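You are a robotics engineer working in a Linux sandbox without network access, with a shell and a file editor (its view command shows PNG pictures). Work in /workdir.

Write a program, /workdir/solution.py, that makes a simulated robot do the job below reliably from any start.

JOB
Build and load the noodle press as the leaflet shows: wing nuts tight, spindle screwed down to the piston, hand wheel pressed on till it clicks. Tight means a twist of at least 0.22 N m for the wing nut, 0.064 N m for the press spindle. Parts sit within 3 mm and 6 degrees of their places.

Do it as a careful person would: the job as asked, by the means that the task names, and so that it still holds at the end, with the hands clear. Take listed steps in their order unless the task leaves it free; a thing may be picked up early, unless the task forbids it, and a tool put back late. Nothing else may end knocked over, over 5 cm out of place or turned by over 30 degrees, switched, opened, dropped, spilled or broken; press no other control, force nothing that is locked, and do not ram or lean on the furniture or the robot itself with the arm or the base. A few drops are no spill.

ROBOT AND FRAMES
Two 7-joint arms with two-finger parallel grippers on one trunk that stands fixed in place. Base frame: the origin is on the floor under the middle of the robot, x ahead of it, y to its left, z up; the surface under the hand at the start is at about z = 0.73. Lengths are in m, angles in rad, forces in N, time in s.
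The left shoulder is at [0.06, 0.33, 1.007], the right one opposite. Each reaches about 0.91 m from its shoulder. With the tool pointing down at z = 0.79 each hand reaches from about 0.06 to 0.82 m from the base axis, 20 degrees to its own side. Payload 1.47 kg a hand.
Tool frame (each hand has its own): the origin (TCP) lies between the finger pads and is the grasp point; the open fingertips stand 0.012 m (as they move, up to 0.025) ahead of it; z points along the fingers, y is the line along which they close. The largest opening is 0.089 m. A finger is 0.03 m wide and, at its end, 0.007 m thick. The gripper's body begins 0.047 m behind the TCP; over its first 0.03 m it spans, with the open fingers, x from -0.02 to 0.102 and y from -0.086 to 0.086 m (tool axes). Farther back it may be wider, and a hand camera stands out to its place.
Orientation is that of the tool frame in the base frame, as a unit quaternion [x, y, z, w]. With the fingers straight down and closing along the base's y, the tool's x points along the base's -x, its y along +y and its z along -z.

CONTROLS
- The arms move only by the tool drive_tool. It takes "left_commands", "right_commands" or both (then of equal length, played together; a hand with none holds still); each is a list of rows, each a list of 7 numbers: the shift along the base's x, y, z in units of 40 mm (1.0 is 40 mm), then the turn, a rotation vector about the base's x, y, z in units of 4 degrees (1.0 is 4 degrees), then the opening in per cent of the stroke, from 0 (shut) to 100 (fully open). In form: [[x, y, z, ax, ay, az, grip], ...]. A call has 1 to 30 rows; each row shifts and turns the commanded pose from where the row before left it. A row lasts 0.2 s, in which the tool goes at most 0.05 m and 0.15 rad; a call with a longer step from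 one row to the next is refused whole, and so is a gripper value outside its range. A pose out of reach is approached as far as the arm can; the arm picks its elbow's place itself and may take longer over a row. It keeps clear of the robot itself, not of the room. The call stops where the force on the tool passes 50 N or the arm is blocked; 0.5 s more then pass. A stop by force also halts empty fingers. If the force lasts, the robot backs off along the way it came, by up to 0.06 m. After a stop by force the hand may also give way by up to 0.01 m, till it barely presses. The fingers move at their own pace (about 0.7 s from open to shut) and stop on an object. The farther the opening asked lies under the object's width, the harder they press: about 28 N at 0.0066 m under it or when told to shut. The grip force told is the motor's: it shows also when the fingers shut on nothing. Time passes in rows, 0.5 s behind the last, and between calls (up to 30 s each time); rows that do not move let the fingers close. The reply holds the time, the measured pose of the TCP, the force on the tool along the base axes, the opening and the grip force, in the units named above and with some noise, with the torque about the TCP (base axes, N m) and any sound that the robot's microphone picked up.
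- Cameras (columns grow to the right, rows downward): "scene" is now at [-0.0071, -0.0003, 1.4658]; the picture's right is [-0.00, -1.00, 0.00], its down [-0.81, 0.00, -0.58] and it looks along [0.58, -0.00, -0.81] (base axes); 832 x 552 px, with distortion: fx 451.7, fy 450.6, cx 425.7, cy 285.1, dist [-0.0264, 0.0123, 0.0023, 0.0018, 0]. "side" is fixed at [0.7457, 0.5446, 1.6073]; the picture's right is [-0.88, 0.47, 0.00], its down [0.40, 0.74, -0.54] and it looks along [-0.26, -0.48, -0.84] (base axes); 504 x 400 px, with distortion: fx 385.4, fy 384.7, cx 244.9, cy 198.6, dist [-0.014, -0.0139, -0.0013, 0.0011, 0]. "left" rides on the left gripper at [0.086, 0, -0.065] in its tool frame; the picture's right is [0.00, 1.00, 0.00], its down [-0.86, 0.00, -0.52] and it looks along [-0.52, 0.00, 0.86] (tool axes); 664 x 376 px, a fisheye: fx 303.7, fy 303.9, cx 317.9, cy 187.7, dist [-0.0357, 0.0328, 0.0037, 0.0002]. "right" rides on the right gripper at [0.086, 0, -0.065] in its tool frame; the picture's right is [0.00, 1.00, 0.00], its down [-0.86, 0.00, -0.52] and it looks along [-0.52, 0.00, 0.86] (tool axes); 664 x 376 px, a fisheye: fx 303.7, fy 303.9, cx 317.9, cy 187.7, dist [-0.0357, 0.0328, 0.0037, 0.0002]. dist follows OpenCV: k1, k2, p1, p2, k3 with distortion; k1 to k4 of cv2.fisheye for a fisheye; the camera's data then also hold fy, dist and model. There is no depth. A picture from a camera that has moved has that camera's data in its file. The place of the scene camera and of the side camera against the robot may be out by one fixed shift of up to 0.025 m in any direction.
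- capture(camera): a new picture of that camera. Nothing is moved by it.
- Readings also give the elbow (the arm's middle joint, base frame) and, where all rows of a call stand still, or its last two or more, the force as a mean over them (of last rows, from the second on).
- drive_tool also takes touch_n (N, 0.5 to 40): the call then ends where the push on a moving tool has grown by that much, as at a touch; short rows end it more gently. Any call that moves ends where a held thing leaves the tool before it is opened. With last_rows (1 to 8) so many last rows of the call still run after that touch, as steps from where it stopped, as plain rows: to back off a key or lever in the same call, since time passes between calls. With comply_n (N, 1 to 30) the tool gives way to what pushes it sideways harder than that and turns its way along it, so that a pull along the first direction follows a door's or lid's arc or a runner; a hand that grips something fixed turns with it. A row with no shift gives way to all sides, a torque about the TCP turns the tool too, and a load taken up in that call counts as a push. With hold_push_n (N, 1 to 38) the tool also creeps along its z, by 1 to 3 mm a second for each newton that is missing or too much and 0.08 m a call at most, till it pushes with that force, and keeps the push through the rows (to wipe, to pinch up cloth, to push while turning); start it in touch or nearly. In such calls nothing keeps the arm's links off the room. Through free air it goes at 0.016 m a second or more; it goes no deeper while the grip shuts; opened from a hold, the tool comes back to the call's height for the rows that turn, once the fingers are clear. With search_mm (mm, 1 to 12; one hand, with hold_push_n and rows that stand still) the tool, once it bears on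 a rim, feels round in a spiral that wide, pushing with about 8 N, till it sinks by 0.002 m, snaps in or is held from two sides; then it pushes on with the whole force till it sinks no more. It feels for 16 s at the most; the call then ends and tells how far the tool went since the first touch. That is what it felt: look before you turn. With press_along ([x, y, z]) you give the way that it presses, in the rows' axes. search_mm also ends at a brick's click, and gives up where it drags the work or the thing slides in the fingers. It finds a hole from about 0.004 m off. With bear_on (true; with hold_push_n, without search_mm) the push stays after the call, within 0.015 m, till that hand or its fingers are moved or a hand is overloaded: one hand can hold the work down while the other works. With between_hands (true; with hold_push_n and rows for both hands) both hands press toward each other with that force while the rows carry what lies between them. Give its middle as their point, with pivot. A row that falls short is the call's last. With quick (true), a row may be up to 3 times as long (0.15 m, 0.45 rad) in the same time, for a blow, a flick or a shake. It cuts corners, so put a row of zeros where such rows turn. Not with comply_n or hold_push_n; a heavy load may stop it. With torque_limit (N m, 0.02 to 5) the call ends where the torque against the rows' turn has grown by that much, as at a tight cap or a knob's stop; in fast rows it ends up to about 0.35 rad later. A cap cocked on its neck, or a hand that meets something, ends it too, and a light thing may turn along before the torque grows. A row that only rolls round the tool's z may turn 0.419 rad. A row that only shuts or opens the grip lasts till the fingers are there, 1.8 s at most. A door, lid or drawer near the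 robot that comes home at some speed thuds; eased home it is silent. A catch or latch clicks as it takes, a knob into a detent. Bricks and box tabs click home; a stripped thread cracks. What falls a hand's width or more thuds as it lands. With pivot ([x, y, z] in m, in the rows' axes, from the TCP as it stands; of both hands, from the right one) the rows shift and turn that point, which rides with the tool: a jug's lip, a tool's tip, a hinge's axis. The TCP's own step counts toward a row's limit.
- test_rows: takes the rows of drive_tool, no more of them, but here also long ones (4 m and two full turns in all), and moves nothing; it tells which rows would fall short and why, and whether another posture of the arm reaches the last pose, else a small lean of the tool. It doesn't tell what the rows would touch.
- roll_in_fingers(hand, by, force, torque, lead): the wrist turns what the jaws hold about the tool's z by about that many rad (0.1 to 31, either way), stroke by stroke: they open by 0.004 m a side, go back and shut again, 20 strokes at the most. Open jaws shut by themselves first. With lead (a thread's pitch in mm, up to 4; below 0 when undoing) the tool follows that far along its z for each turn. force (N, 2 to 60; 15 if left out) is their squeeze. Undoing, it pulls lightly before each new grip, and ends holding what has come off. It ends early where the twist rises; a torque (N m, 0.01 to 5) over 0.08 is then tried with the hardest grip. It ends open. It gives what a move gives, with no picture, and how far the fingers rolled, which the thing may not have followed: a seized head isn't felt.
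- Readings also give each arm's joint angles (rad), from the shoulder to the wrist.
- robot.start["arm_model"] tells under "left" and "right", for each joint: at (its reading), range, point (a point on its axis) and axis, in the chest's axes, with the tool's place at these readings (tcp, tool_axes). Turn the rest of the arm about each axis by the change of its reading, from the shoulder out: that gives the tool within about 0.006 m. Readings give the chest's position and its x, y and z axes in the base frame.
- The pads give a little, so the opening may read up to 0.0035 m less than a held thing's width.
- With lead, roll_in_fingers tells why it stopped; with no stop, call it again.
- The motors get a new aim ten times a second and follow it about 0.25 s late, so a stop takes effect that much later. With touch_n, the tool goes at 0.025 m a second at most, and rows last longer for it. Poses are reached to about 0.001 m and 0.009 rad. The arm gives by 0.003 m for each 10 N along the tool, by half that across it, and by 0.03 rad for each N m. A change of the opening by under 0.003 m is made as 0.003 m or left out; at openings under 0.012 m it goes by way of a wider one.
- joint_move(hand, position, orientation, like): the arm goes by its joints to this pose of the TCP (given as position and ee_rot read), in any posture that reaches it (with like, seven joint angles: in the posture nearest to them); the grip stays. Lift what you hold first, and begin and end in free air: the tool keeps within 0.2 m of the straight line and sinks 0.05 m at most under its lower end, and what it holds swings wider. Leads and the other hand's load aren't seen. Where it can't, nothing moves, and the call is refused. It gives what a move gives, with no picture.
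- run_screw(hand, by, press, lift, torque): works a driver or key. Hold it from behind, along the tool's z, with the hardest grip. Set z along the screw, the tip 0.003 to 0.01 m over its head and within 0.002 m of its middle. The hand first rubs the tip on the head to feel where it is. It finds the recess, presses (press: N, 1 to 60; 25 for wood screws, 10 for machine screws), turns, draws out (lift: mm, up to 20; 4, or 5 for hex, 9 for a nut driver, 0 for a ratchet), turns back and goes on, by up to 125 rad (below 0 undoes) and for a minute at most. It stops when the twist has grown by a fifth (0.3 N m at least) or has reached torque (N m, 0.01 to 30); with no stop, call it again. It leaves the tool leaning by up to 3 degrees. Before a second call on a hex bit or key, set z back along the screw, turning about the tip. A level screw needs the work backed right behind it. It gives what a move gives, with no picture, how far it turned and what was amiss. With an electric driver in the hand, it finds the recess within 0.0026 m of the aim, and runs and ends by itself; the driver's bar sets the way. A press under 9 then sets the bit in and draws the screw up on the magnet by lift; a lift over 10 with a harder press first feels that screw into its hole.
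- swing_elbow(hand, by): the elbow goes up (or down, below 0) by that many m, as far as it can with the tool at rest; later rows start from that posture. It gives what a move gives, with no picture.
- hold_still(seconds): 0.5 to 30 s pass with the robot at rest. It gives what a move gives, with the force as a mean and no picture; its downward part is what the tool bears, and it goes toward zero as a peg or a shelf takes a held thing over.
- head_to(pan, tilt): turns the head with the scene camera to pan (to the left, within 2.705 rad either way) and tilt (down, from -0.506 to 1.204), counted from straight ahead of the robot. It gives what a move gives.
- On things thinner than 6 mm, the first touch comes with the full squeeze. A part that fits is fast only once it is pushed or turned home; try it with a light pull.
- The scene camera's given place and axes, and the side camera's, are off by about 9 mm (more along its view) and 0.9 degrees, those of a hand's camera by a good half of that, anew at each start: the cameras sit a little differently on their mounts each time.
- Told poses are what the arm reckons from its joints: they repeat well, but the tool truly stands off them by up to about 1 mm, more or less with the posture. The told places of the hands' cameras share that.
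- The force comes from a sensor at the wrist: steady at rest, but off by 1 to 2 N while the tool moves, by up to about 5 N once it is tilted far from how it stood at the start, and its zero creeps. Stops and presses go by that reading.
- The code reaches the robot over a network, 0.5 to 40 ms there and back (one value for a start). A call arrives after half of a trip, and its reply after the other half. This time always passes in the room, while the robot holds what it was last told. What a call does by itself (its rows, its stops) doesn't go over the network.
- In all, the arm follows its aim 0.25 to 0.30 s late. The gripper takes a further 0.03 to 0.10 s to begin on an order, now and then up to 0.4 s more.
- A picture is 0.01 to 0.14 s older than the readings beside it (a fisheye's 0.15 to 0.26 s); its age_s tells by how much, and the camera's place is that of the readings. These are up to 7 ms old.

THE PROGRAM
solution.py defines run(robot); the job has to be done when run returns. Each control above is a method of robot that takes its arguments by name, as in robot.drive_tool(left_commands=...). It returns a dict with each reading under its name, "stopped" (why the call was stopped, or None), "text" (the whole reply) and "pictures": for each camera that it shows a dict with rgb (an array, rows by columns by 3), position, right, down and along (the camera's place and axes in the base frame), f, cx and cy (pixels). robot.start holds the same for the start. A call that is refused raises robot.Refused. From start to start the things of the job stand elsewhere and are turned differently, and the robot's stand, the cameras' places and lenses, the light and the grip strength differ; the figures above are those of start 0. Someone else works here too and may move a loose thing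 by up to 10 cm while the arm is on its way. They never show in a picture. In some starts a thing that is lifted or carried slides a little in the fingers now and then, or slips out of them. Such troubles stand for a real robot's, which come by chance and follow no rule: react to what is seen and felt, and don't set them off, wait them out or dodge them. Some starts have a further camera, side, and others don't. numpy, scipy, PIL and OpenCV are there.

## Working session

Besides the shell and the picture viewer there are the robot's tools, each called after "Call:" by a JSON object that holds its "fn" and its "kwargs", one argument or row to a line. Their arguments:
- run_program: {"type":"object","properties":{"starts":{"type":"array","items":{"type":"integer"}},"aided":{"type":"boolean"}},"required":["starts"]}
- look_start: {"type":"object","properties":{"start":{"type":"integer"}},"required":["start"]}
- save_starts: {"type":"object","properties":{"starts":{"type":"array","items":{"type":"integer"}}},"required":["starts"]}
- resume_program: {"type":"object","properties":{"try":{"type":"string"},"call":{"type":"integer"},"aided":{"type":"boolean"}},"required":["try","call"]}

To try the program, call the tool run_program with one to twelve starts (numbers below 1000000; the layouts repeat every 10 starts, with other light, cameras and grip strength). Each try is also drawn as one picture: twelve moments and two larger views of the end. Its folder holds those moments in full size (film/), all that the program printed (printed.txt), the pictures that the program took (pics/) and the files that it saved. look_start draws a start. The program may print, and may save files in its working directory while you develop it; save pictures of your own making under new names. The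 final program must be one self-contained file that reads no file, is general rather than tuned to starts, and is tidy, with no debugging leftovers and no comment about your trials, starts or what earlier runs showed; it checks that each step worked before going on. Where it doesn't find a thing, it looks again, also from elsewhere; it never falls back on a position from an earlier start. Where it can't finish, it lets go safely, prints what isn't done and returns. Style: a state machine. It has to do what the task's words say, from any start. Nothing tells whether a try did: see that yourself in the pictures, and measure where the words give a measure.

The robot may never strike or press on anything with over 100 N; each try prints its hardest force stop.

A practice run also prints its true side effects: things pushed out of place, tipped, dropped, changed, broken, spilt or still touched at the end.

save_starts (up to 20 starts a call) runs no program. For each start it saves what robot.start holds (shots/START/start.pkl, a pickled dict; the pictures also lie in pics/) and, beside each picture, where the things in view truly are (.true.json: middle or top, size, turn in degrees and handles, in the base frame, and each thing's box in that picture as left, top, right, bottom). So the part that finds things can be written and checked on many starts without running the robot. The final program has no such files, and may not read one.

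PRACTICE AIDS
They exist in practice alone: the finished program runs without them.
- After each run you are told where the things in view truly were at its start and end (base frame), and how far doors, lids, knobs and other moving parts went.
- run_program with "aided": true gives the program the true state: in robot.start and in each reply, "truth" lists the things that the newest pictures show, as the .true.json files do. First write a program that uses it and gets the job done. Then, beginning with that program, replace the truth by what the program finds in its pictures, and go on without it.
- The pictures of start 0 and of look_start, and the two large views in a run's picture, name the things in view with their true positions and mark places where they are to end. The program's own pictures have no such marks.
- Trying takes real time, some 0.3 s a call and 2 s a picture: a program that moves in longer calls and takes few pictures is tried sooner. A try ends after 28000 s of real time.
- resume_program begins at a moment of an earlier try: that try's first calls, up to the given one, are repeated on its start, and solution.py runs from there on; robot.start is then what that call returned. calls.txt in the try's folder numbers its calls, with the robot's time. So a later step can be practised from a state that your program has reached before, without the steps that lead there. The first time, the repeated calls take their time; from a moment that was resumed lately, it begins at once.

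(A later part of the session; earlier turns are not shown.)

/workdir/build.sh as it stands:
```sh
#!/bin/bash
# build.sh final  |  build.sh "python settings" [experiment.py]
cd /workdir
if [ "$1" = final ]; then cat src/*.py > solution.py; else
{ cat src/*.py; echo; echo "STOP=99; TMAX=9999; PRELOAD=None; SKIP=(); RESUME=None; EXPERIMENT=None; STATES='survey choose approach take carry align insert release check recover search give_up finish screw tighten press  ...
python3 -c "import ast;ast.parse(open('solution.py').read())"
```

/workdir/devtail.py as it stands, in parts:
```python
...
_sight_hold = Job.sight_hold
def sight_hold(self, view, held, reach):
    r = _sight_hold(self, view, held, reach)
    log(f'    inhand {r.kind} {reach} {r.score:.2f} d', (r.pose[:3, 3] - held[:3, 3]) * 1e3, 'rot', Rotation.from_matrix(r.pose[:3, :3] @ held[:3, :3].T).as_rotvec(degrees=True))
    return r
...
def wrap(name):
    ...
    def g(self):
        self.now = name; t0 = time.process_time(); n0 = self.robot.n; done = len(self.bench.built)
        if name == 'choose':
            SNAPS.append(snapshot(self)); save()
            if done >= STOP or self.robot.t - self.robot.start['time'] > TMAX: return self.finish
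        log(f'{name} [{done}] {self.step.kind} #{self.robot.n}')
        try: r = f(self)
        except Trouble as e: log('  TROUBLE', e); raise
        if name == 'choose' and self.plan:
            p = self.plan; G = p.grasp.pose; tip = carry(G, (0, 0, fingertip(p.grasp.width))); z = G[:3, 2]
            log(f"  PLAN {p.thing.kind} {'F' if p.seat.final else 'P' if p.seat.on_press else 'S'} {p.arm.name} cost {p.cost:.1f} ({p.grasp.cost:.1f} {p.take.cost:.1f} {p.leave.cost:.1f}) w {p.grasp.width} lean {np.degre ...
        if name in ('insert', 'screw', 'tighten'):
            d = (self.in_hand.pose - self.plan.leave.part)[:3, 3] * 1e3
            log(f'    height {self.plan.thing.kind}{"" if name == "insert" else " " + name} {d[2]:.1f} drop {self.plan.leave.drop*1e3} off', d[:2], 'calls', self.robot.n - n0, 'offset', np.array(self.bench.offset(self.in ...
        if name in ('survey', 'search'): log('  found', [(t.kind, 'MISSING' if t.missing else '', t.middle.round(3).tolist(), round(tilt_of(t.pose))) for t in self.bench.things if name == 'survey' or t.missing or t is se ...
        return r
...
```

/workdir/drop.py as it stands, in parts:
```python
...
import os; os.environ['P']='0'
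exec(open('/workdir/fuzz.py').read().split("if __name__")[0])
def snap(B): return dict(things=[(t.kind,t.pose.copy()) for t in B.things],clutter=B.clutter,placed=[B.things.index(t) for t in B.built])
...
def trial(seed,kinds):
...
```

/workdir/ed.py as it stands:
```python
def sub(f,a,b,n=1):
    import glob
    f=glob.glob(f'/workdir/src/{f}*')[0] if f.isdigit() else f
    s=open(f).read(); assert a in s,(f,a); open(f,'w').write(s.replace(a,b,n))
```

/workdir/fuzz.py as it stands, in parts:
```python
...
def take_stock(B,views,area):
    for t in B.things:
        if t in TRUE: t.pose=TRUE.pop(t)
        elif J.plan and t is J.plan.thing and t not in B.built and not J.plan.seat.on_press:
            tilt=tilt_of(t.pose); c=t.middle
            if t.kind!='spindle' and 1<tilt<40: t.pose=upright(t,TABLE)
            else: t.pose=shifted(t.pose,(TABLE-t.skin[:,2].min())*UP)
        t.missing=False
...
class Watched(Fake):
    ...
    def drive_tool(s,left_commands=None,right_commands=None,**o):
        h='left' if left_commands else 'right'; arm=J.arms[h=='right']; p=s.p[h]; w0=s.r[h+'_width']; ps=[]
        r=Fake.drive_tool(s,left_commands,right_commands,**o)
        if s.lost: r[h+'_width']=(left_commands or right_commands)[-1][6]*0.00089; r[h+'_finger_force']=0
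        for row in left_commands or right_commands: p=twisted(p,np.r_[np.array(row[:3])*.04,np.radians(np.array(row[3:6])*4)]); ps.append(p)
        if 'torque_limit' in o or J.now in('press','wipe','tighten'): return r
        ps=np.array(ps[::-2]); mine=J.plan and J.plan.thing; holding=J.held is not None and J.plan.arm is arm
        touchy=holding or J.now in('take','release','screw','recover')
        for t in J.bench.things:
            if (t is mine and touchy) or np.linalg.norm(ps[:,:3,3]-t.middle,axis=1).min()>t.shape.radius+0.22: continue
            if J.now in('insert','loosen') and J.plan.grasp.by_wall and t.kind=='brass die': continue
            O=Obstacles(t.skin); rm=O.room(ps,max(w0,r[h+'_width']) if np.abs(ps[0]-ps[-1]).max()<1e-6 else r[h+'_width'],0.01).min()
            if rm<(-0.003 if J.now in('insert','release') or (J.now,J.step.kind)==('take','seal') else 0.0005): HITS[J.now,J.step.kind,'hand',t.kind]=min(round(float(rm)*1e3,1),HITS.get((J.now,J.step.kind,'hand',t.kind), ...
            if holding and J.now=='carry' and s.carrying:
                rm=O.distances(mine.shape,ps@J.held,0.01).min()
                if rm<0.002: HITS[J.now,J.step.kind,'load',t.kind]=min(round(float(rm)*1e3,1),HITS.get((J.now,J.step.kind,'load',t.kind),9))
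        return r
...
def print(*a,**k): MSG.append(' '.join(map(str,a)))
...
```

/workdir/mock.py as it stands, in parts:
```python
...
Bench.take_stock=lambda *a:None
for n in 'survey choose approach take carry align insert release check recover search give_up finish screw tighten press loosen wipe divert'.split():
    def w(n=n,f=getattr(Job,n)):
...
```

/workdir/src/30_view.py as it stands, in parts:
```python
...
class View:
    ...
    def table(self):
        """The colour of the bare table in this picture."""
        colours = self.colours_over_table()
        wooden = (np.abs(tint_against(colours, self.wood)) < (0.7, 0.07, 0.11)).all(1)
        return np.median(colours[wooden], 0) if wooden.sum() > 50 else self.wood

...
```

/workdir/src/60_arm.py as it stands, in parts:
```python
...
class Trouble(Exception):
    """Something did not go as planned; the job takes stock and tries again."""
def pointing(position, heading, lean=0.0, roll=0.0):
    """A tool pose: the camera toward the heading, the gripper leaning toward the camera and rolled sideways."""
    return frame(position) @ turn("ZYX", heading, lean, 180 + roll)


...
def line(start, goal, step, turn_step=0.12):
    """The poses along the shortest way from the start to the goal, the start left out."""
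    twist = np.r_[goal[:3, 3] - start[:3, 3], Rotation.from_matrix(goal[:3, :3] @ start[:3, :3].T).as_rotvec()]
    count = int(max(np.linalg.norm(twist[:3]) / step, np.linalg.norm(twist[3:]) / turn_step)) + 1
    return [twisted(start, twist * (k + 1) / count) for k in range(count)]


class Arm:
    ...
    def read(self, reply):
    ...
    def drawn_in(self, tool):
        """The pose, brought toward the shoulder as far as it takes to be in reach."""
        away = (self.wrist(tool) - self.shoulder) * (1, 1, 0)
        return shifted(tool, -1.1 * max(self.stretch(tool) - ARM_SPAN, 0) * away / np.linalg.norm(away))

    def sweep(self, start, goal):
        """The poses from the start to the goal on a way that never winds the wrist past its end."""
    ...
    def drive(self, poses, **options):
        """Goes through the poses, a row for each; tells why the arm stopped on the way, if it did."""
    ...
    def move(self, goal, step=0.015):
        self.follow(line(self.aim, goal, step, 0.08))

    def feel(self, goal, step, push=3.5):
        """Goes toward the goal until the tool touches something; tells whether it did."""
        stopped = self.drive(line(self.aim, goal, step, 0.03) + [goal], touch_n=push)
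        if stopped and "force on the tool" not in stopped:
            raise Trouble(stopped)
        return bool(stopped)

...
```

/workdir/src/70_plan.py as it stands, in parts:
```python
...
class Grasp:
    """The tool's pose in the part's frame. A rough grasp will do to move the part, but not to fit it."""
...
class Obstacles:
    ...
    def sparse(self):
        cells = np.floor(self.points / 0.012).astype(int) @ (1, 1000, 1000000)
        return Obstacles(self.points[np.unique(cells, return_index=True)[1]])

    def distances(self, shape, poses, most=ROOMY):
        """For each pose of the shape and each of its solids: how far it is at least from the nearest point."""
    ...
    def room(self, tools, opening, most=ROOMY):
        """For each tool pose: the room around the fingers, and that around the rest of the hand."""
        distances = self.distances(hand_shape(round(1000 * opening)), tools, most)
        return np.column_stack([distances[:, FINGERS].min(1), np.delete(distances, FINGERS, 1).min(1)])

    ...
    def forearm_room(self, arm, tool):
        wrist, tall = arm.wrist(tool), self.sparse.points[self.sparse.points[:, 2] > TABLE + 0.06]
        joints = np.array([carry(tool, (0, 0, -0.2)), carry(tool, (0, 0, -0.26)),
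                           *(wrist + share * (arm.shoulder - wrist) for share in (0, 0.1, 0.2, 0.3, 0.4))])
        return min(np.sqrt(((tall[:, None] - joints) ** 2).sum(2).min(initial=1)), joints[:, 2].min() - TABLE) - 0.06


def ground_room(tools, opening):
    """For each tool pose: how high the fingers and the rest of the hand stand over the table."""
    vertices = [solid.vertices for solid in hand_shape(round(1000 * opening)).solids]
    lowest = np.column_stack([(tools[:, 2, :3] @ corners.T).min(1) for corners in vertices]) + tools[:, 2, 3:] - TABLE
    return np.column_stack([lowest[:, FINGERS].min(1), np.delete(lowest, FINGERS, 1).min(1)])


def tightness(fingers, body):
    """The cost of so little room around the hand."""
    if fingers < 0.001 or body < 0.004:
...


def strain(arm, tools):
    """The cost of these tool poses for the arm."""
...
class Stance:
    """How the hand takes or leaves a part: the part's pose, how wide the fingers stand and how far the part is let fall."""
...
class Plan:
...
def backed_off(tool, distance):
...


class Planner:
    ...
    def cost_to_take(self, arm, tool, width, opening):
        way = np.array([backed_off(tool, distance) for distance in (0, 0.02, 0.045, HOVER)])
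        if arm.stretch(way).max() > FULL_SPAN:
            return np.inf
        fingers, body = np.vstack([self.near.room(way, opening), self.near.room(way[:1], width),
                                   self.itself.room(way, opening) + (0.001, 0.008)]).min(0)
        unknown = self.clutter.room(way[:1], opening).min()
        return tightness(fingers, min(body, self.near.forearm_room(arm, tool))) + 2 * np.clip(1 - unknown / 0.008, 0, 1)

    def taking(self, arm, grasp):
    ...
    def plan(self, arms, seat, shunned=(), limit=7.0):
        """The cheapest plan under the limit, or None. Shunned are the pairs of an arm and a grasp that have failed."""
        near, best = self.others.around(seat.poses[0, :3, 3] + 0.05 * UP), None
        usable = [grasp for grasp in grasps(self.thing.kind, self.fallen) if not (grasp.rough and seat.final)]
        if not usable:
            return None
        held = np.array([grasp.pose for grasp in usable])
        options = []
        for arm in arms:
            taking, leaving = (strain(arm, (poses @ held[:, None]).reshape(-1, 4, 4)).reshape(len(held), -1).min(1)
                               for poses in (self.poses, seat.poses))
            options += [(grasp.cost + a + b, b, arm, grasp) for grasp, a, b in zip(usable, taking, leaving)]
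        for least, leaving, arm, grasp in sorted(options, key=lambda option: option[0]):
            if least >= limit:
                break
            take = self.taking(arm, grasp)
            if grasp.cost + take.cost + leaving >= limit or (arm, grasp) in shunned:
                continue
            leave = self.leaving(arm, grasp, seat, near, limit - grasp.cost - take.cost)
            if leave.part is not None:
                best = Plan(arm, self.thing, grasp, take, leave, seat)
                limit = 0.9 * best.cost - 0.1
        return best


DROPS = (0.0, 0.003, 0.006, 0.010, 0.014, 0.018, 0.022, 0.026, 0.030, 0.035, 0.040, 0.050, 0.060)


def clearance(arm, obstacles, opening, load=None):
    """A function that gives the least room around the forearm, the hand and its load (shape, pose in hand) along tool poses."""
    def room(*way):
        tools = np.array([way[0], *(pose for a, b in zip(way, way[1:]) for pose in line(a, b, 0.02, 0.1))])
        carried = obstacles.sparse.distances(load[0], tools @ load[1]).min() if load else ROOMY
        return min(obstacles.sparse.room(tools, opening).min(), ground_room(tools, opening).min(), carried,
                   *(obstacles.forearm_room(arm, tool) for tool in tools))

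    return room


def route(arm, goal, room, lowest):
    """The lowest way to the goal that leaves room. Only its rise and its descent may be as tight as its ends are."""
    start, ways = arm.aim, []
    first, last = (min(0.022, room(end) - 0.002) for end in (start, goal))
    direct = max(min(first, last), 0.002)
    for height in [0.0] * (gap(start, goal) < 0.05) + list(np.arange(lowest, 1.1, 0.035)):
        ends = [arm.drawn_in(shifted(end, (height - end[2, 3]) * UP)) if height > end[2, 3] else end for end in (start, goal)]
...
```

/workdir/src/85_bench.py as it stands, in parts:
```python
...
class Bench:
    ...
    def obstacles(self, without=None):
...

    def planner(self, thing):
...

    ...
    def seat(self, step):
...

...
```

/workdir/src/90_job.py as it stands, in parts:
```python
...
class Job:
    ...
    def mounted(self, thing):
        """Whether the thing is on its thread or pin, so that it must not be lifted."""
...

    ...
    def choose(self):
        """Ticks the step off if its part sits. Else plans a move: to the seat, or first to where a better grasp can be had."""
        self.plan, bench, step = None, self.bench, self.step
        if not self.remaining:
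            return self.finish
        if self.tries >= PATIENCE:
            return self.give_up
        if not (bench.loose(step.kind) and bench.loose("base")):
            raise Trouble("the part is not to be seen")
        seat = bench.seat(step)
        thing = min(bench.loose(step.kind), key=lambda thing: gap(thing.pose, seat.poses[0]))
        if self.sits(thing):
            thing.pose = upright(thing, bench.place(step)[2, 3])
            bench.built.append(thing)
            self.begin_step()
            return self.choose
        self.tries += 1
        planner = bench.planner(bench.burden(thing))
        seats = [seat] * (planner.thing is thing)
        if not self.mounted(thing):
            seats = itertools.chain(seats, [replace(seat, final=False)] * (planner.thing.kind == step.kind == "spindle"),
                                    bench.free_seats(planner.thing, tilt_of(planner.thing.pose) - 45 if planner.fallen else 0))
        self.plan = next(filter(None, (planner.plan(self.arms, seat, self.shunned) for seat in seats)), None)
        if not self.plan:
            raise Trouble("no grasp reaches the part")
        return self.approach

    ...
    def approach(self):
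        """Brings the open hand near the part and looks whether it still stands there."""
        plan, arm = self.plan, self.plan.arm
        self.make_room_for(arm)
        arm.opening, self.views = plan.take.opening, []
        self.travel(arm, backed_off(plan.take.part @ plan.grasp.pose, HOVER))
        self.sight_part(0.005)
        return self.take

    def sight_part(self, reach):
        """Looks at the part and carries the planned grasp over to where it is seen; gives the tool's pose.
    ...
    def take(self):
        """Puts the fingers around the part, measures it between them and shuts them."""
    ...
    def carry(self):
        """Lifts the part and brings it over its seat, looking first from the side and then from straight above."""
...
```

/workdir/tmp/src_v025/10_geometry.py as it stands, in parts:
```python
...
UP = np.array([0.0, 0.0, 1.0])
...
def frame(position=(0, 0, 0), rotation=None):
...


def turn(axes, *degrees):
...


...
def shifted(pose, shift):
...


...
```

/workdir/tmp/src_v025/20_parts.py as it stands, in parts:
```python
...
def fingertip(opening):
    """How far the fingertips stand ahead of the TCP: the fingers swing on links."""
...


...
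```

View /workdir/tmp/a.png

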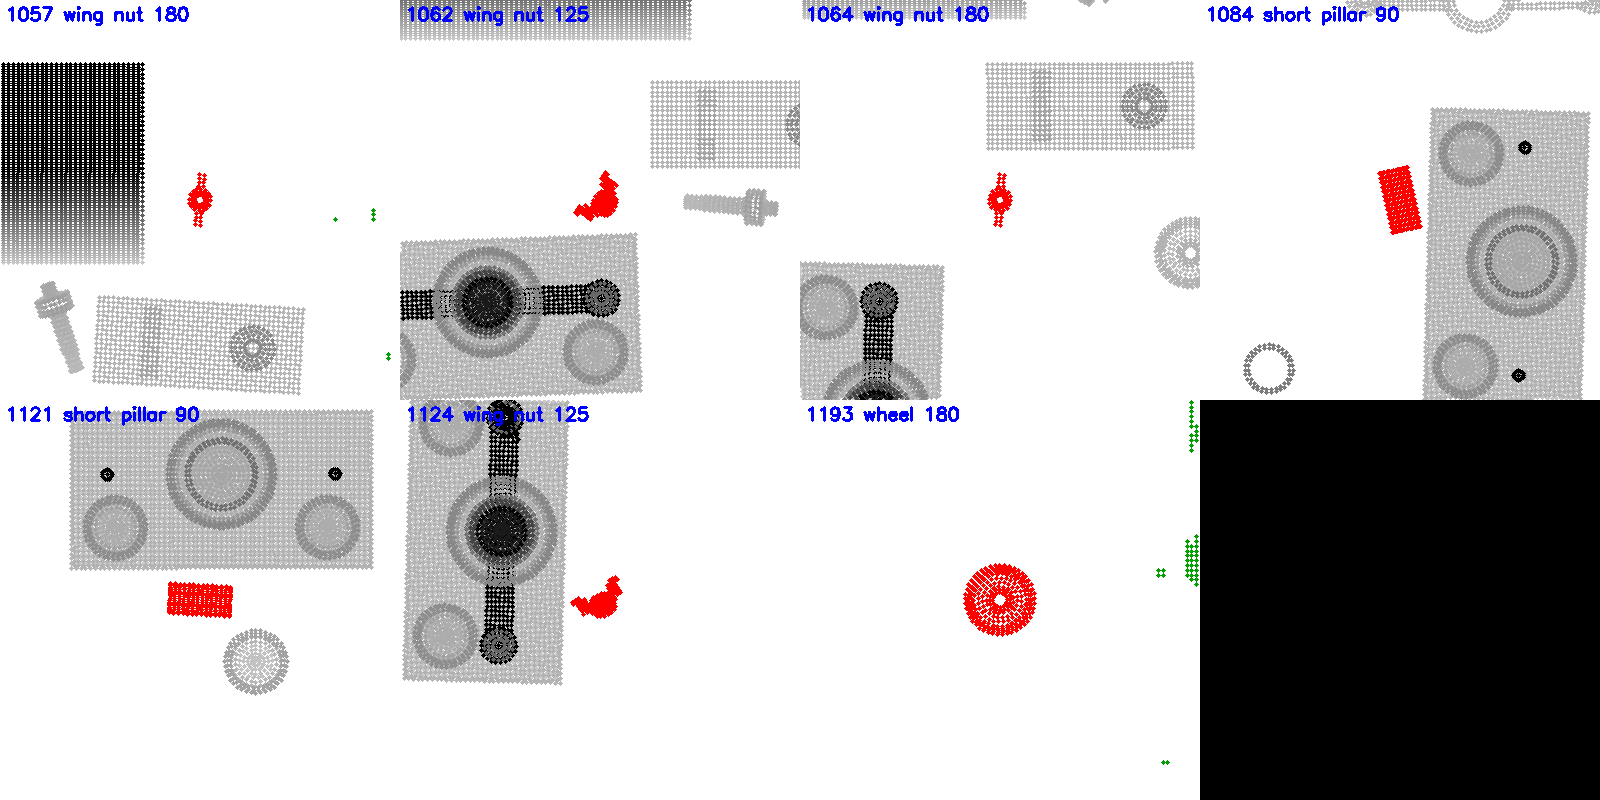

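```bash
cd /workdir && cat > fz6.py <<'EOF'
exec(open('/workdir/drop.py').read().split("\nif __name__")[0])
_route=route; np.set_printoptions(precision=3,suppress=True,linewidth=200); N=[0]
def route(arm,goal,room,lowest):
    try: return _route(arm,goal,room,lowest)
    except Trouble:
        N[0]+=1
        if N[0]>1: raise
        start=arm.aim; builtins.print(J.now,'start',start[:3,3],start[:3,2],room(start),'goal',goal[:3,3],goal[:3,2],goal[:3,0],room(goal),ground_room(goal[None],arm.opening),J.bench.obstacles().forearm_room(arm,goal),J.bench.obstacles().room(goal[None],arm.opening),J.plan.cost,J.plan.take.cost)
        for height in np.arange(lowest,1.1,0.07):
            ends = [arm.drawn_in(shifted(end, (height - end[2, 3]) * UP)) if height > end[2, 3] else end for end in (start, goal)]
            rise, across, descent = line(start, ends[0], 0.03), [ends[0], *arm.sweep(*ends)], [ends[1], *line(ends[1], goal, 0.03)]
            builtins.print(round(height,3),np.array([room(start, *rise), room(*across), room(*descent)]),np.array([J.bench.obstacles().forearm_room(arm,p) for p in descent]).min())
        raise
for s in sys.argv[1:]: N[0]=0; trial(int(s),[])
EOF
export OMP_NUM_THREADS=1 OPENBLAS_NUM_THREADS=1; python3 fz6.py 1064 > tmp/m1.txt & python3 fz6.py 1193; wait; cat tmp/m1.txt
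```

```text
approach start [ 0.3 -0.5  1.1] [-0. -0. -1.] 0.025 goal [ 0.398 -0.188  0.791] [ 0.27  -0.823 -0.5  ] [ 0.156 -0.475  0.866] -0.005293508943560593 [[0.04  0.055]] -0.005293508943560593 [[0.025 0.025]] 2.857223841939545 0.7749865783397774
0.855 [ 0.025  0.025 -0.005] -0.005293508943560593
0.925 [ 0.025  0.025 -0.005] -0.005293508943560593
0.995 [ 0.025  0.025 -0.005] -0.005293508943560593
1.065 [ 0.025  0.025 -0.005] -0.005293508943560593
1193 BAD wheel 180 moves 6 cpu 22 ['there is no free way for the hand', 'there is no free way for the hand', 'there is no free way for the hand'] 
approach start [ 0.3 -0.5  1.1] [-0. -0. -1.] 0.025 goal [ 0.566 -0.204  0.794] [ 0.864 -0.063 -0.5  ] [ 0.499 -0.036  0.866] 0.0019384111207106352 [[0.039 0.057]] 0.016733240406991604 [[0.021 0.009]] 4.5860587227725595 3.0049001847717687
0.855 [ 0.025 -0.005 -0.005] 0.016733240406991604
0.925 [ 0.025  0.024 -0.005] 0.016733240406991604
0.995 [ 0.025  0.025 -0.005] 0.016733240406991604
1.065 [ 0.025  0.025 -0.005] 0.016733240406991604
1064 BAD wing nut 180 moves 6 cpu 76 ['there is no free way for the hand', 'there is no free way for the hand', 'there is no free way for the hand'] 
```

```bash
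cd /workdir && cat > /tmp/e1.py <<'EOF'
from ed import sub
sub('70', '''        fingers, body = np.vstack([self.near.room(way, opening), self.near.room(way[:1], width),
                                   self.itself.room(way, opening) + (0.001, 0.008)]).min(0)
        unknown = self.clutter.room(way[:1], opening).min()
        return tightness(fingers, min(body, self.near.forearm_room(arm, tool))) + 2 * np.clip(1 - unknown / 0.008, 0, 1)
''', '''        overhead = np.array([shifted(end, height * UP) for end in way[[0, -1]] for height in (0.035, 0.07, 0.11)])
        fingers, body = np.vstack([self.near.room(way, opening), self.near.room(way[:1], width),
                                   self.near.sparse.room(overhead, opening), self.itself.room(way, opening) + (0.001, 0.008)]).min(0)
        body = min(body, *(self.near.forearm_room(arm, end) for end in way[[0, -1]]))
        return tightness(fingers, body) + 2 * np.clip(1 - self.clutter.room(way[:1], opening).min() / 0.008, 0, 1)
''')
sub('70', '''                limit = 0.9 * best.cost - 0.1
        return best
''', '''                limit = 0.9 * best.cost - 0.1
        return best

    def dragging(self, arms):
        """A plan, with no seat, to draw the thing toward the open with the edge of the shut fingers; or None."""
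        def openness(shift):
            way = np.array([shifted(thing.pose, share * shift) for share in (0.2, 0.5, 1)])
            far = min(np.linalg.norm(way[-1, :3, 3] - arm.shoulder) for arm in arms)
            return self.near.distances(thing.shape, way, 0.06).min(1).sum() - max(far, 0.66)

        thing, skin, best = self.thing, self.thing.skin, None
        top = skin[(skin[:, 2] - 0.05 * np.linalg.norm(skin - thing.middle, axis=1)).argmax()] + 0.004 * UP
        shift = max((carry(turn("z", yaw), (0.04, 0, 0)) for yaw in range(0, 360, 20)), key=openness)
        tools = np.array([pointing(top, heading, 0, roll) @ frame((0, 0.005 * np.sign(roll), -fingertip(0)))
                          for heading in range(0, 360, 15) for roll in (0, -20, 20, -40, 40)])
        for arm in arms:
            for cost, tool in zip(strain(arm, tools), tools):
                if cost < (best.cost if best else np.inf):
                    cost += sum(self.cost_to_take(arm, end, 0, 0) for end in (tool, shifted(tool, shift)))
                if cost < (best.cost if best else np.inf):
                    touch = Grasp(np.linalg.inv(thing.pose) @ tool, 0, cost)
                    best = Plan(arm, thing, touch, Stance(0, thing.pose), Stance(0, shifted(thing.pose, shift)), None)
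        return best
''')
sub('90', '''        if not self.plan:
            raise Trouble("no grasp reaches the part")
''', '''        if not (self.plan or self.mounted(thing)):
            self.plan = planner.dragging(self.arms)
        if not self.plan:
            raise Trouble("no grasp reaches the part")
''')
sub('90', '''        self.sight_part(0.005)
        return self.take
''', '''        self.sight_part(0.005)
        return self.take if plan.seat else self.drag
''')
sub('90', '''    def sight_hold(self''', '''    def drag(self):
        """Sets the shut fingers on a part that no grasp reaches, and draws it along the table."""
        plan, arm = self.plan, self.plan.arm
        tool = plan.take.part @ plan.grasp.pose
        arm.move(tool)
        arm.feel(shifted(tool, -0.01 * UP), 0.0007, 2.5)
        shift = (plan.leave.part - plan.take.part)[:3, 3] * (1, 1, 0)
        arm.drive(line(arm.aim, shifted(arm.aim, shift), 0.003), hold_push_n=3.5, press_along=(-UP).tolist())
        plan.thing.pose, arm.aim = plan.leave.part, arm.pose
        arm.move(backed_off(shifted(tool, shift), 0.05), 0.008)
        return self.search

    def sight_hold(self''')
EOF
PYTHONPATH=$PYTHONPATH:/workdir python3 /tmp/e1.py
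sed -i 's/wipe divert/wipe divert drag/' build.sh mock.py
python3 - <<'EOF'
s=open('/workdir/fuzz.py').read()
s=s.replace("not J.plan.seat.on_press:","J.plan.seat and not J.plan.seat.on_press:").replace("in('take','release','screw','recover')","in('take','release','screw','recover','drag')").replace("if J.now in('insert','release') or","if J.now in('insert','release','drag') or")
open('/workdir/fuzz.py','w').write(s)
s=open('/workdir/devtail.py').read()
s=s.replace("{'F' if p.seat.final else","{'D' if not p.seat else 'F' if p.seat.final else")
open('/workdir/devtail.py','w').write(s)
EOF
python3 - <<'EOF'
exec(''.join(open(f).read() for f in sorted(__import__('glob').glob('/workdir/src/*.py'))))
for roll in(-40,40): 
    T=pointing((0,0,0),0,0,roll)@frame((0,0.005*np.sign(roll),-fingertip(0))); print(roll,carry(T,[(0,y,fingertip(0)) for y in(-0.007,0.007)]).round(4))
EOF
export OMP_NUM_THREADS=1 OPENBLAS_NUM_THREADS=1; python3 drop.py - 1057,1062,1084,1121 & python3 drop.py - 1064,1124,1193; wait
```

```text
-40 [[ 0.      0.0092 -0.0077]
 [ 0.     -0.0015  0.0013]]
40 [[ 0.      0.0015  0.0013]
 [ 0.     -0.0092 -0.0077]]
1057 OK  wing nut 180 moves 4 cpu 37  
1062 OK  wing nut 125 moves 4 cpu 26  
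1084 OK  short pillar 90 moves 2 cpu 3  
1121 OK  short pillar 90 moves 2 cpu 5  
1064 BAD wing nut 180 moves 6 cpu 82 ['there is no free way for the hand', 'there is no free way for the hand', 'there is no free way for the hand'] 
1124 OK  wing nut 125 moves 4 cpu 29 ['there is no free way for the hand'] 
1193 OK  wheel 180 moves 3 cpu 4  
```

```bash
cd /workdir && ls && wc -l src/* && cat build.sh
```

```text
body.py
build.sh
cal0.py
cam.py
cr.py
d.py
dev.py
devtail.py
drop.py
ed.py
ex1.py
ex2.py
ex3.py
ex4.py
fuzz.py
fz2.py
fz3.py
fz4.py
fz5.py
fz6.py
ih.py
lg.py
meas0.py
meas1.py
meas2.py
meas3.py
mock.py
mont.py
mv.py
ov.py
pics
pr.py
pr2.py
pr3.py
pr4.py
pre.py
prep.py
qs.py
r1.py
runs
sc.py
shots
solution.py
src
st.py
start0
t1.py
t10.py
t11.py
t12.py
t13.py
t14.py
t15.py
t16.py
t17.py
t18.py
t19.py
t2.py
t20.py
t21.py
t22.py
t23.py
t24.py
t25.py
t26.py
t27.py
t28.py
t3.py
t3b.py
t4.py
t5.py
t6.py
t7.py
t8.py
t9.py
tmp
tn.py
tq.py
vis.py
x_elbow.py
    13 src/00_head.py
   236 src/10_geometry.py
   140 src/20_parts.py
   200 src/30_view.py
    66 src/40_mount.py
   239 src/50_find.py
   190 src/60_arm.py
   362 src/70_plan.py
    60 src/80_steps.py
   139 src/85_bench.py
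   509 src/90_job.py
  2154 total
#!/bin/bash
# build.sh final  |  build.sh "python settings" [experiment.py]
cd /workdir
if [ "$1" = final ]; then cat src/*.py > solution.py; else
{ cat src/*.py; echo; echo "STOP=99; TMAX=9999; PRELOAD=None; SKIP=(); RESUME=None; EXPERIMENT=None; STATES='survey choose approach take carry align insert release check recover search give_up finish screw tighten press loosen wipe divert drag'.split()"; echo "$1"; cat devtail.py; [ -n "$2" ] && cat "$2"; } > solution.py; fi
python3 -c "import ast;ast.parse(open('solution.py').read())"
```

```bash
cd /workdir && cat src/70_plan.py
```

```text
# ---------------------------------------------------------------- grasps

@dataclass(frozen=True)
class Patch:
    """Where the pads may press on a part: a rectangle across the closing line, in the part's frame turned by the yaw.
    The pads must cover the least height of it; from the side, the fingertips reach past it by the depth.
    A soft part has an opening of its own to shut to."""
    width: float
    zs: tuple
    xs: tuple = (0.0, 0.0)
    y: float = 0.0
    yaw: float = 0.0
    roll: float = 0.0
    cost: float = 0.0
    least: float = 0.0045
    depth: float = 0.008
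    shut: float = 0.0
    rough: bool = False


@dataclass(frozen=True, eq=False)
class Grasp:
    """The tool's pose in the part's frame. A rough grasp will do to move the part, but not to fit it."""
    pose: np.ndarray
    width: float
    cost: float
    shut: float = 0.0
    rough: bool = False
    by_wall: bool = False


def bar_patches(nearest):
    return [Patch(0.021, (0.001, EYE), (x - 0.014, x + 0.014), roll=roll, cost=5 * abs(x), least=least, rough=bool(roll))
            for middle in (nearest, 0.063) for x in (-middle, middle) for roll, least in ((0, 0.005), (-11, 0.003), (11, 0.003))]


REVERSIBLE = ("short pillar", "long pillar", "barrel", "dough", "piston", "seal", "yoke")
FITTED_FROM_ABOVE = ("wing nut", "spindle", "wheel")
DIE_PATCHES = [Patch(0.052, (0.0135, 0.024)), Patch(0.041, (0.0, 0.011), cost=1.0, rough=True)]
PATCHES = {
    "bowl": [Patch(0.006, (0.014, 0.029), y=side * 0.0405, roll=-side * 12) for side in SIDES] + [Patch(0.079, (0.003, 0.016), cost=1.0, rough=True)],
    "sieve": [Patch(0.059, (0.005, 0.038))],
    "short pillar": [Patch(0.0246, (0.015, 0.050))],
    "long pillar": [Patch(0.0246, (0.030, 0.070))],
    "yoke": bar_patches(0.047),
    "bridge": [*bar_patches(0.034), Patch(0.032, (0.0125, 0.020), yaw=90, least=0.0035, rough=True),
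               *[Patch(0.032, (0.002, 0.020), roll=roll, cost=abs(roll) / 25, least=0.008, rough=True) for roll in (-20, 0, 20)]],
    "brass die": DIE_PATCHES,
    "copper die": DIE_PATCHES,
    "black die": DIE_PATCHES,
    "seal": [Patch(0.040, (-0.006, 0.004), yaw=90, least=0.007, shut=0.017, rough=True)],
    "barrel": [Patch(0.040, (0.015, 0.050))],
    "dough": [Patch(0.032, (0.025, 0.046), shut=0.0272)],
    "piston": [Patch(0.033, (0.004, 0.024))],
    "wing nut": [Patch(0.018, (0.0015, 0.010), least=0.003),
                 *[Patch(0.041, (0.009, 0.021), yaw=yaw, cost=0.5, depth=0.004, rough=True) for yaw in (80, 90, 100)]],
    "spindle": [Patch(0.028, (0.052, 0.064)), Patch(0.012, (0.010, 0.048), cost=1.0, rough=True)],
    "wheel": [Patch(0.058, (0.002, 0.013))],
}

# The seal keeps its shape only when taken by its wall, one finger inside it, whose corners then bear on the ring.
WALL_WIDTH = 0.0112
WALL_GRASP = Grasp(pointing((0, 0.020 - WALL_WIDTH / 2, 0.0015 + fingertip(WALL_WIDTH)), 0), WALL_WIDTH, 1.0, by_wall=True)


def covered_height(patch, tips):
    """How much of the patch the pads cover with the fingertips at this pose: its mean height, on the worse side."""
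    xs, zs = spaced(*patch.xs, 0.002), spaced(*patch.zs, 0.0005)
    local = carry(np.linalg.inv(tips), grid(patch.y + patch.width / 2 * np.array(SIDES), xs, zs)[:, [1, 0, 2]])
    covered = (np.abs(local[:, 0]) < 0.0145) & (local[:, 2] < -PAD_SETBACK) & (local[:, 2] > -0.03)
    return np.ptp(patch.zs) * covered.reshape(2, -1).mean(1).min()


@functools.cache
def grasps(kind, fallen):
    """All the ways to hold a part, the surest first. The more of a patch the pads cover, the surer the hold."""
    found, itself = [WALL_GRASP] * (kind == "seal"), Obstacles(SHAPES[kind].skin)
    widest = 180 if fallen else 112.5 if SHAPES[kind].round else 52.5
    leans = np.arange(-widest, widest + 1, 7.5)
    for patch in PATCHES[kind]:
        tall = np.ptp(patch.zs) > 0.025
        for lean, aside, height in itertools.product(leans, [0] if tall else [0, -0.007, 0.007, -0.011, 0.011],
                                                     np.arange(*patch.zs, 0.006 if tall else 0.002)):
            deeper = min(patch.depth, 0.4 * patch.width) * (55 < abs(lean) < 125)
            tips = pointing((np.mean(patch.xs), patch.y, height), 0, lean, patch.roll) @ frame((aside, 0, deeper))
            pose = turn("z", patch.yaw) @ tips @ frame((0, 0, -fingertip(patch.width)))
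            covered = covered_height(patch, tips)
            if covered > patch.least and itself.room(pose[None], patch.width + 0.005).min() > 0.0005:
                rough = patch.rough or (kind in FITTED_FROM_ABOVE and (lean, aside) != (0, 0))
                found.append(Grasp(pose, patch.width, patch.cost + 3 * np.exp(-covered / 0.007) + 25 * abs(aside), patch.shut, rough))
    return sorted(found, key=lambda grasp: grasp.cost)


def alike_poses(kind, pose):
    """The poses in which the part looks the same as in this one."""
    shape, poses = SHAPES[kind], [pose]
    if kind in REVERSIBLE and tilt_of(pose) > 45:
        poses.append(pose @ frame(shape.high[2] * UP) @ turn("x", 180))
    if shape.round and tilt_of(pose) > 5:
        poses = [pose @ turn("z", np.degrees(np.arctan2(pose[2, 1], pose[2, 0]))) for pose in poses]
    return np.array([pose @ turn("z", yaw) for pose in poses for yaw in range(0, 360, 15 if shape.round else 180)])


# ---------------------------------------------------------------- room to move

ROOMY, SAFE = 0.025, 0.012
HOVER = 0.07
GROUND = 0.0012
CRUISING_HEIGHT = TABLE + 0.125


class Obstacles:
    """Points on everything that the hand must keep clear of."""

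    def __init__(self, points):
        self.points = points

    def around(self, place, radius=0.25):
        return Obstacles(self.points[(np.abs(self.points - place).max(1) < radius) | (self.points[:, 2] > TABLE + 0.15)])

    def sparse(self):
        cells = np.floor(self.points / 0.012).astype(int) @ (1, 1000, 1000000)
        return Obstacles(self.points[np.unique(cells, return_index=True)[1]])

    def distances(self, shape, poses, most=ROOMY):
        """For each pose of the shape and each of its solids: how far it is at least from the nearest point."""
        local = (self.points - poses[:, None, :3, 3]) @ poses[:, :3, :3]
        close = np.ones(local.shape[:2], bool)
        for axis in range(3):
            close &= (local[..., axis] > shape.low[axis] - most) & (local[..., axis] < shape.high[axis] + most)
        least, local, counts = np.full((len(poses), len(shape.solids)), most), local[close], close.sum(1)
        if len(local):
            distances = np.column_stack([solid.distance(local) for solid in shape.solids])
            least[counts > 0] = np.minimum.reduceat(distances, (np.cumsum(counts) - counts)[counts > 0]).clip(max=most)
        return least

    def room(self, tools, opening, most=ROOMY):
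        """For each tool pose: the room around the fingers, and that around the rest of the hand."""
        distances = self.distances(hand_shape(round(1000 * opening)), tools, most)
        return np.column_stack([distances[:, FINGERS].min(1), np.delete(distances, FINGERS, 1).min(1)])

    def passable(self, tools, opening):
        """A quick test that rules out the tool poses in which the hand is plainly in the way."""
        rooms = np.minimum(self.sparse.room(tools, opening, 0.005), ground_room(tools, opening) - (GROUND, 0.004))
        return (rooms > (0, 0.004)).all(1)

    def forearm_room(self, arm, tool):
        wrist, tall = arm.wrist(tool), self.sparse.points[self.sparse.points[:, 2] > TABLE + 0.06]
        joints = np.array([carry(tool, (0, 0, -0.2)), carry(tool, (0, 0, -0.26)),
                           *(wrist + share * (arm.shoulder - wrist) for share in (0, 0.1, 0.2, 0.3, 0.4))])
        return min(np.sqrt(((tall[:, None] - joints) ** 2).sum(2).min(initial=1)), joints[:, 2].min() - TABLE) - 0.06


def ground_room(tools, opening):
    """For each tool pose: how high the fingers and the rest of the hand stand over the table."""
    vertices = [solid.vertices for solid in hand_shape(round(1000 * opening)).solids]
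    lowest = np.column_stack([(tools[:, 2, :3] @ corners.T).min(1) for corners in vertices]) + tools[:, 2, 3:] - TABLE
    return np.column_stack([lowest[:, FINGERS].min(1), np.delete(lowest, FINGERS, 1).min(1)])


def tightness(fingers, body):
    """The cost of so little room around the hand."""
    if fingers < 0.001 or body < 0.004:
        return np.inf
    return 0.6 * max(1 - fingers / 0.005, 0) ** 2 + 2.5 * max(1 - body / 0.02, 0) ** 2


def strain(arm, tools):
    """The cost of these tool poses for the arm."""
    postures, stretch = arm.posture(tools), arm.stretch(tools)
    swing, roll = np.degrees(np.linalg.norm(postures[:, 3:6], axis=1)), np.abs(postures[:, 6])
    outward = ((tools[:, :3, 3] - arm.shoulder) * tools[:, :3, 2])[:, :2].sum(1)
    across = np.maximum(-arm.side * tools[:, 1, 3], 0)
    cost = (across + 0.4 * (swing / 45) ** 2 + 1.5 * np.maximum(1 - (ARM_SPAN - stretch) / 0.03, 0) ** 2
            + 0.2 * (roll / WRIST_RANGE) ** 4 + 2 * np.maximum(-outward, 0) + 2 * np.maximum(0.35 - stretch, 0)
            + 2.5 * np.maximum(1 - arm.bend(tools) / 0.5, 0))
    return np.where((stretch < ARM_SPAN) & (stretch > 0.22) & (roll < WRIST_RANGE) & (swing < 80), cost, np.inf)


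@dataclass
class Stance:
    """How the hand takes or leaves a part: the part's pose, how wide the fingers stand and how far the part is let fall."""
    cost: float
    part: np.ndarray = None
    opening: float = 0.0
    drop: float = 0.0


@dataclass
class Plan:
    arm: Arm
    thing: Thing
    grasp: Grasp
    take: Stance
    leave: Stance
    seat: "Seat"

    @property
    def cost(self):
        return self.grasp.cost + self.take.cost + self.leave.cost


@dataclass
class Seat:
    """Where a part is to go: the poses it may have there, the height at which it first meets what receives it,
    and how far it may be let slide down the rest of the way. From a seat that is not final it is taken again."""
    poses: np.ndarray
    mouth: float
    slide: float = 0.0
    final: bool = True
    on_press: bool = True


def backed_off(tool, distance):
    return tool @ frame((0, 0, -distance))


class Planner:
    """Chooses the arm and the grasp with which one thing is taken from where it is and left at a seat."""

    def __init__(self, thing, others, clutter):
        self.thing = thing
        self.others = Obstacles(np.vstack([other.skin for other in others]))
        self.near = self.others.around(thing.middle)
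        self.itself = Obstacles(thing.skin)
        self.clutter = Obstacles(clutter).around(thing.middle)
        self.poses = alike_poses(thing.kind, thing.pose)
        self.fallen = thing.kind not in REVERSIBLE and tilt_of(thing.pose) > (100 if thing.shape.round else 45)
        for stand in others:
            if (thing.kind, stand.kind) == ("seal", "stand") and tilt_of(thing.pose) < 5 and thing.middle[2] > TABLE + RIB:
                # Shut across its rib, the fingers would pull the seal off balance.
                self.poses = np.array([standing(*thing.pose[:3, 3], yaw_of(stand.pose) + yaw) for yaw in (0, 180)])
        self.taking = functools.cache(self.taking)

    def cost_to_take(self, arm, tool, width, opening):
        way = np.array([backed_off(tool, distance) for distance in (0, 0.02, 0.045, HOVER)])
        if arm.stretch(way).max() > FULL_SPAN:
            return np.inf
        overhead = np.array([shifted(end, height * UP) for end in way[[0, -1]] for height in (0.035, 0.07, 0.11)])
        fingers, body = np.vstack([self.near.room(way, opening), self.near.room(way[:1], width),
                                   self.near.sparse.room(overhead, opening), self.itself.room(way, opening) + (0.001, 0.008)]).min(0)
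        body = min(body, *(self.near.forearm_room(arm, end) for end in way[[0, -1]]))
        return tightness(fingers, body) + 2 * np.clip(1 - self.clutter.room(way[:1], opening).min() / 0.008, 0, 1)

    def taking(self, arm, grasp):
        tools = self.poses @ grasp.pose
        costs, best = strain(arm, tools), Stance(np.inf)
        order = np.argsort(costs)[:np.isfinite(costs).sum()]
        for k in order[self.near.passable(tools[order], grasp.width)]:
            for spare in (0.011,) if grasp.by_wall else (0.022, 0.012):
                cost, opening = costs[k] + 30 * (0.022 - spare), min(grasp.width + spare, FULL_OPENING)
                if cost < best.cost - 0.05:
                    cost += self.cost_to_take(arm, tools[k], grasp.width, opening)
                    best = min(best, Stance(cost, self.poses[k], opening), key=lambda stance: stance.cost)
        return best

    @staticmethod
    def cost_to_leave(near, arm, tool, width, opening, rise):
        down = np.array([shifted(tool, height * UP) for height in spaced(0, rise, 0.025)])
        away = np.array([backed_off(tool, distance) for distance in (0, 0.02, 0.05)])
        if arm.stretch(away).max() > FULL_SPAN:
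            return np.inf
        fingers, body = np.vstack([near.room(down, width), near.room(away, opening)]).min(0)
        return tightness(fingers, min(body, near.forearm_room(arm, tool)))

    def leaving(self, arm, grasp, seat, near, budget):
        tools, best = seat.poses @ grasp.pose, Stance(budget)
        rise = seat.mouth - seat.poses[0, 2, 3] + 0.03
        costs = np.maximum(strain(arm, tools), strain(arm, frame(rise * UP) @ tools))
        opening = min(grasp.width + 0.009, FULL_OPENING)
        drops = np.array([drop for drop in DROPS if drop <= seat.slide])
        order = np.argsort(costs)[:(costs < budget).sum()]
        for k in order[near.passable(frame(drops[-1] * UP) @ tools[order], grasp.width)][:8]:
            raised = np.array([shifted(tools[k], drop * UP) for drop in drops])
            clear = near.passable(raised, grasp.width) if costs[k] < best.cost - 0.05 else []
            for drop, tool in list(zip(drops[clear], raised[clear]))[:3]:
                cost = costs[k] + 30 * drop
                if cost < best.cost - 0.05:
                    cost += self.cost_to_leave(near, arm, tool, grasp.width, opening, rise - drop)
                    best = min(best, Stance(cost, seat.poses[k], opening, drop), key=lambda stance: stance.cost)
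        return best

    def plan(self, arms, seat, shunned=(), limit=7.0):
        """The cheapest plan under the limit, or None. Shunned are the pairs of an arm and a grasp that have failed."""
        near, best = self.others.around(seat.poses[0, :3, 3] + 0.05 * UP), None
        usable = [grasp for grasp in grasps(self.thing.kind, self.fallen) if not (grasp.rough and seat.final)]
        if not usable:
            return None
        held = np.array([grasp.pose for grasp in usable])
        options = []
        for arm in arms:
            taking, leaving = (strain(arm, (poses @ held[:, None]).reshape(-1, 4, 4)).reshape(len(held), -1).min(1)
                               for poses in (self.poses, seat.poses))
            options += [(grasp.cost + a + b, b, arm, grasp) for grasp, a, b in zip(usable, taking, leaving)]
        for least, leaving, arm, grasp in sorted(options, key=lambda option: option[0]):
            if least >= limit:
                break
            take = self.taking(arm, grasp)
            if grasp.cost + take.cost + leaving >= limit or (arm, grasp) in shunned:
                continue
            leave = self.leaving(arm, grasp, seat, near, limit - grasp.cost - take.cost)
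            if leave.part is not None:
                best = Plan(arm, self.thing, grasp, take, leave, seat)
                limit = 0.9 * best.cost - 0.1
        return best

    def dragging(self, arms):
        """A plan, with no seat, to draw the thing toward the open with the edge of the shut fingers; or None."""
        def openness(shift):
            way = np.array([shifted(thing.pose, share * shift) for share in (0.2, 0.5, 1)])
            far = min(np.linalg.norm(way[-1, :3, 3] - arm.shoulder) for arm in arms)
            return self.near.distances(thing.shape, way, 0.06).min(1).sum() - max(far, 0.66)

        thing, skin, best = self.thing, self.thing.skin, None
        top = skin[(skin[:, 2] - 0.05 * np.linalg.norm(skin - thing.middle, axis=1)).argmax()] + 0.004 * UP
        shift = max((carry(turn("z", yaw), (0.04, 0, 0)) for yaw in range(0, 360, 20)), key=openness)
        tools = np.array([pointing(top, heading, 0, roll) @ frame((0, 0.005 * np.sign(roll), -fingertip(0)))
                          for heading in range(0, 360, 15) for roll in (0, -20, 20, -40, 40)])
        for arm in arms:
            for cost, tool in zip(strain(arm, tools), tools):
                if cost < (best.cost if best else np.inf):
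                    cost += sum(self.cost_to_take(arm, end, 0, 0) for end in (tool, shifted(tool, shift)))
                if cost < (best.cost if best else np.inf):
                    touch = Grasp(np.linalg.inv(thing.pose) @ tool, 0, cost)
                    best = Plan(arm, thing, touch, Stance(0, thing.pose), Stance(0, shifted(thing.pose, shift)), None)
        return best


DROPS = (0.0, 0.003, 0.006, 0.010, 0.014, 0.018, 0.022, 0.026, 0.030, 0.035, 0.040, 0.050, 0.060)


def clearance(arm, obstacles, opening, load=None):
    """A function that gives the least room around the forearm, the hand and its load (shape, pose in hand) along tool poses."""
    def room(*way):
        tools = np.array([way[0], *(pose for a, b in zip(way, way[1:]) for pose in line(a, b, 0.02, 0.1))])
        carried = obstacles.sparse.distances(load[0], tools @ load[1]).min() if load else ROOMY
        return min(obstacles.sparse.room(tools, opening).min(), ground_room(tools, opening).min(), carried,
                   *(obstacles.forearm_room(arm, tool) for tool in tools))

    return room


def route(arm, goal, room, lowest):
    """The lowest way to the goal that leaves room. Only its rise and its descent may be as tight as its ends are."""
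    start, ways = arm.aim, []
    first, last = (min(0.022, room(end) - 0.002) for end in (start, goal))
    direct = max(min(first, last), 0.002)
    for height in [0.0] * (gap(start, goal) < 0.05) + list(np.arange(lowest, 1.1, 0.035)):
        ends = [arm.drawn_in(shifted(end, (height - end[2, 3]) * UP)) if height > end[2, 3] else end for end in (start, goal)]
        rise, across, descent = line(start, ends[0], 0.03), [ends[0], *arm.sweep(*ends)], [ends[1], *line(ends[1], goal, 0.03)]
        rooms = np.array([room(start, *rise), room(*across), room(*descent)])
        lack = ((first, 0.022 if height else direct, last) - rooms).max()
        if (rooms >= np.minimum((first, direct, max(last, 0)), 0.006)).all():
            ways.append((lack, rise + across + descent))
            if lack <= 0:
                break
    if not ways:
        raise Trouble("there is no free way for the hand")
    return min(ways, key=lambda way: way[0])[1]
```

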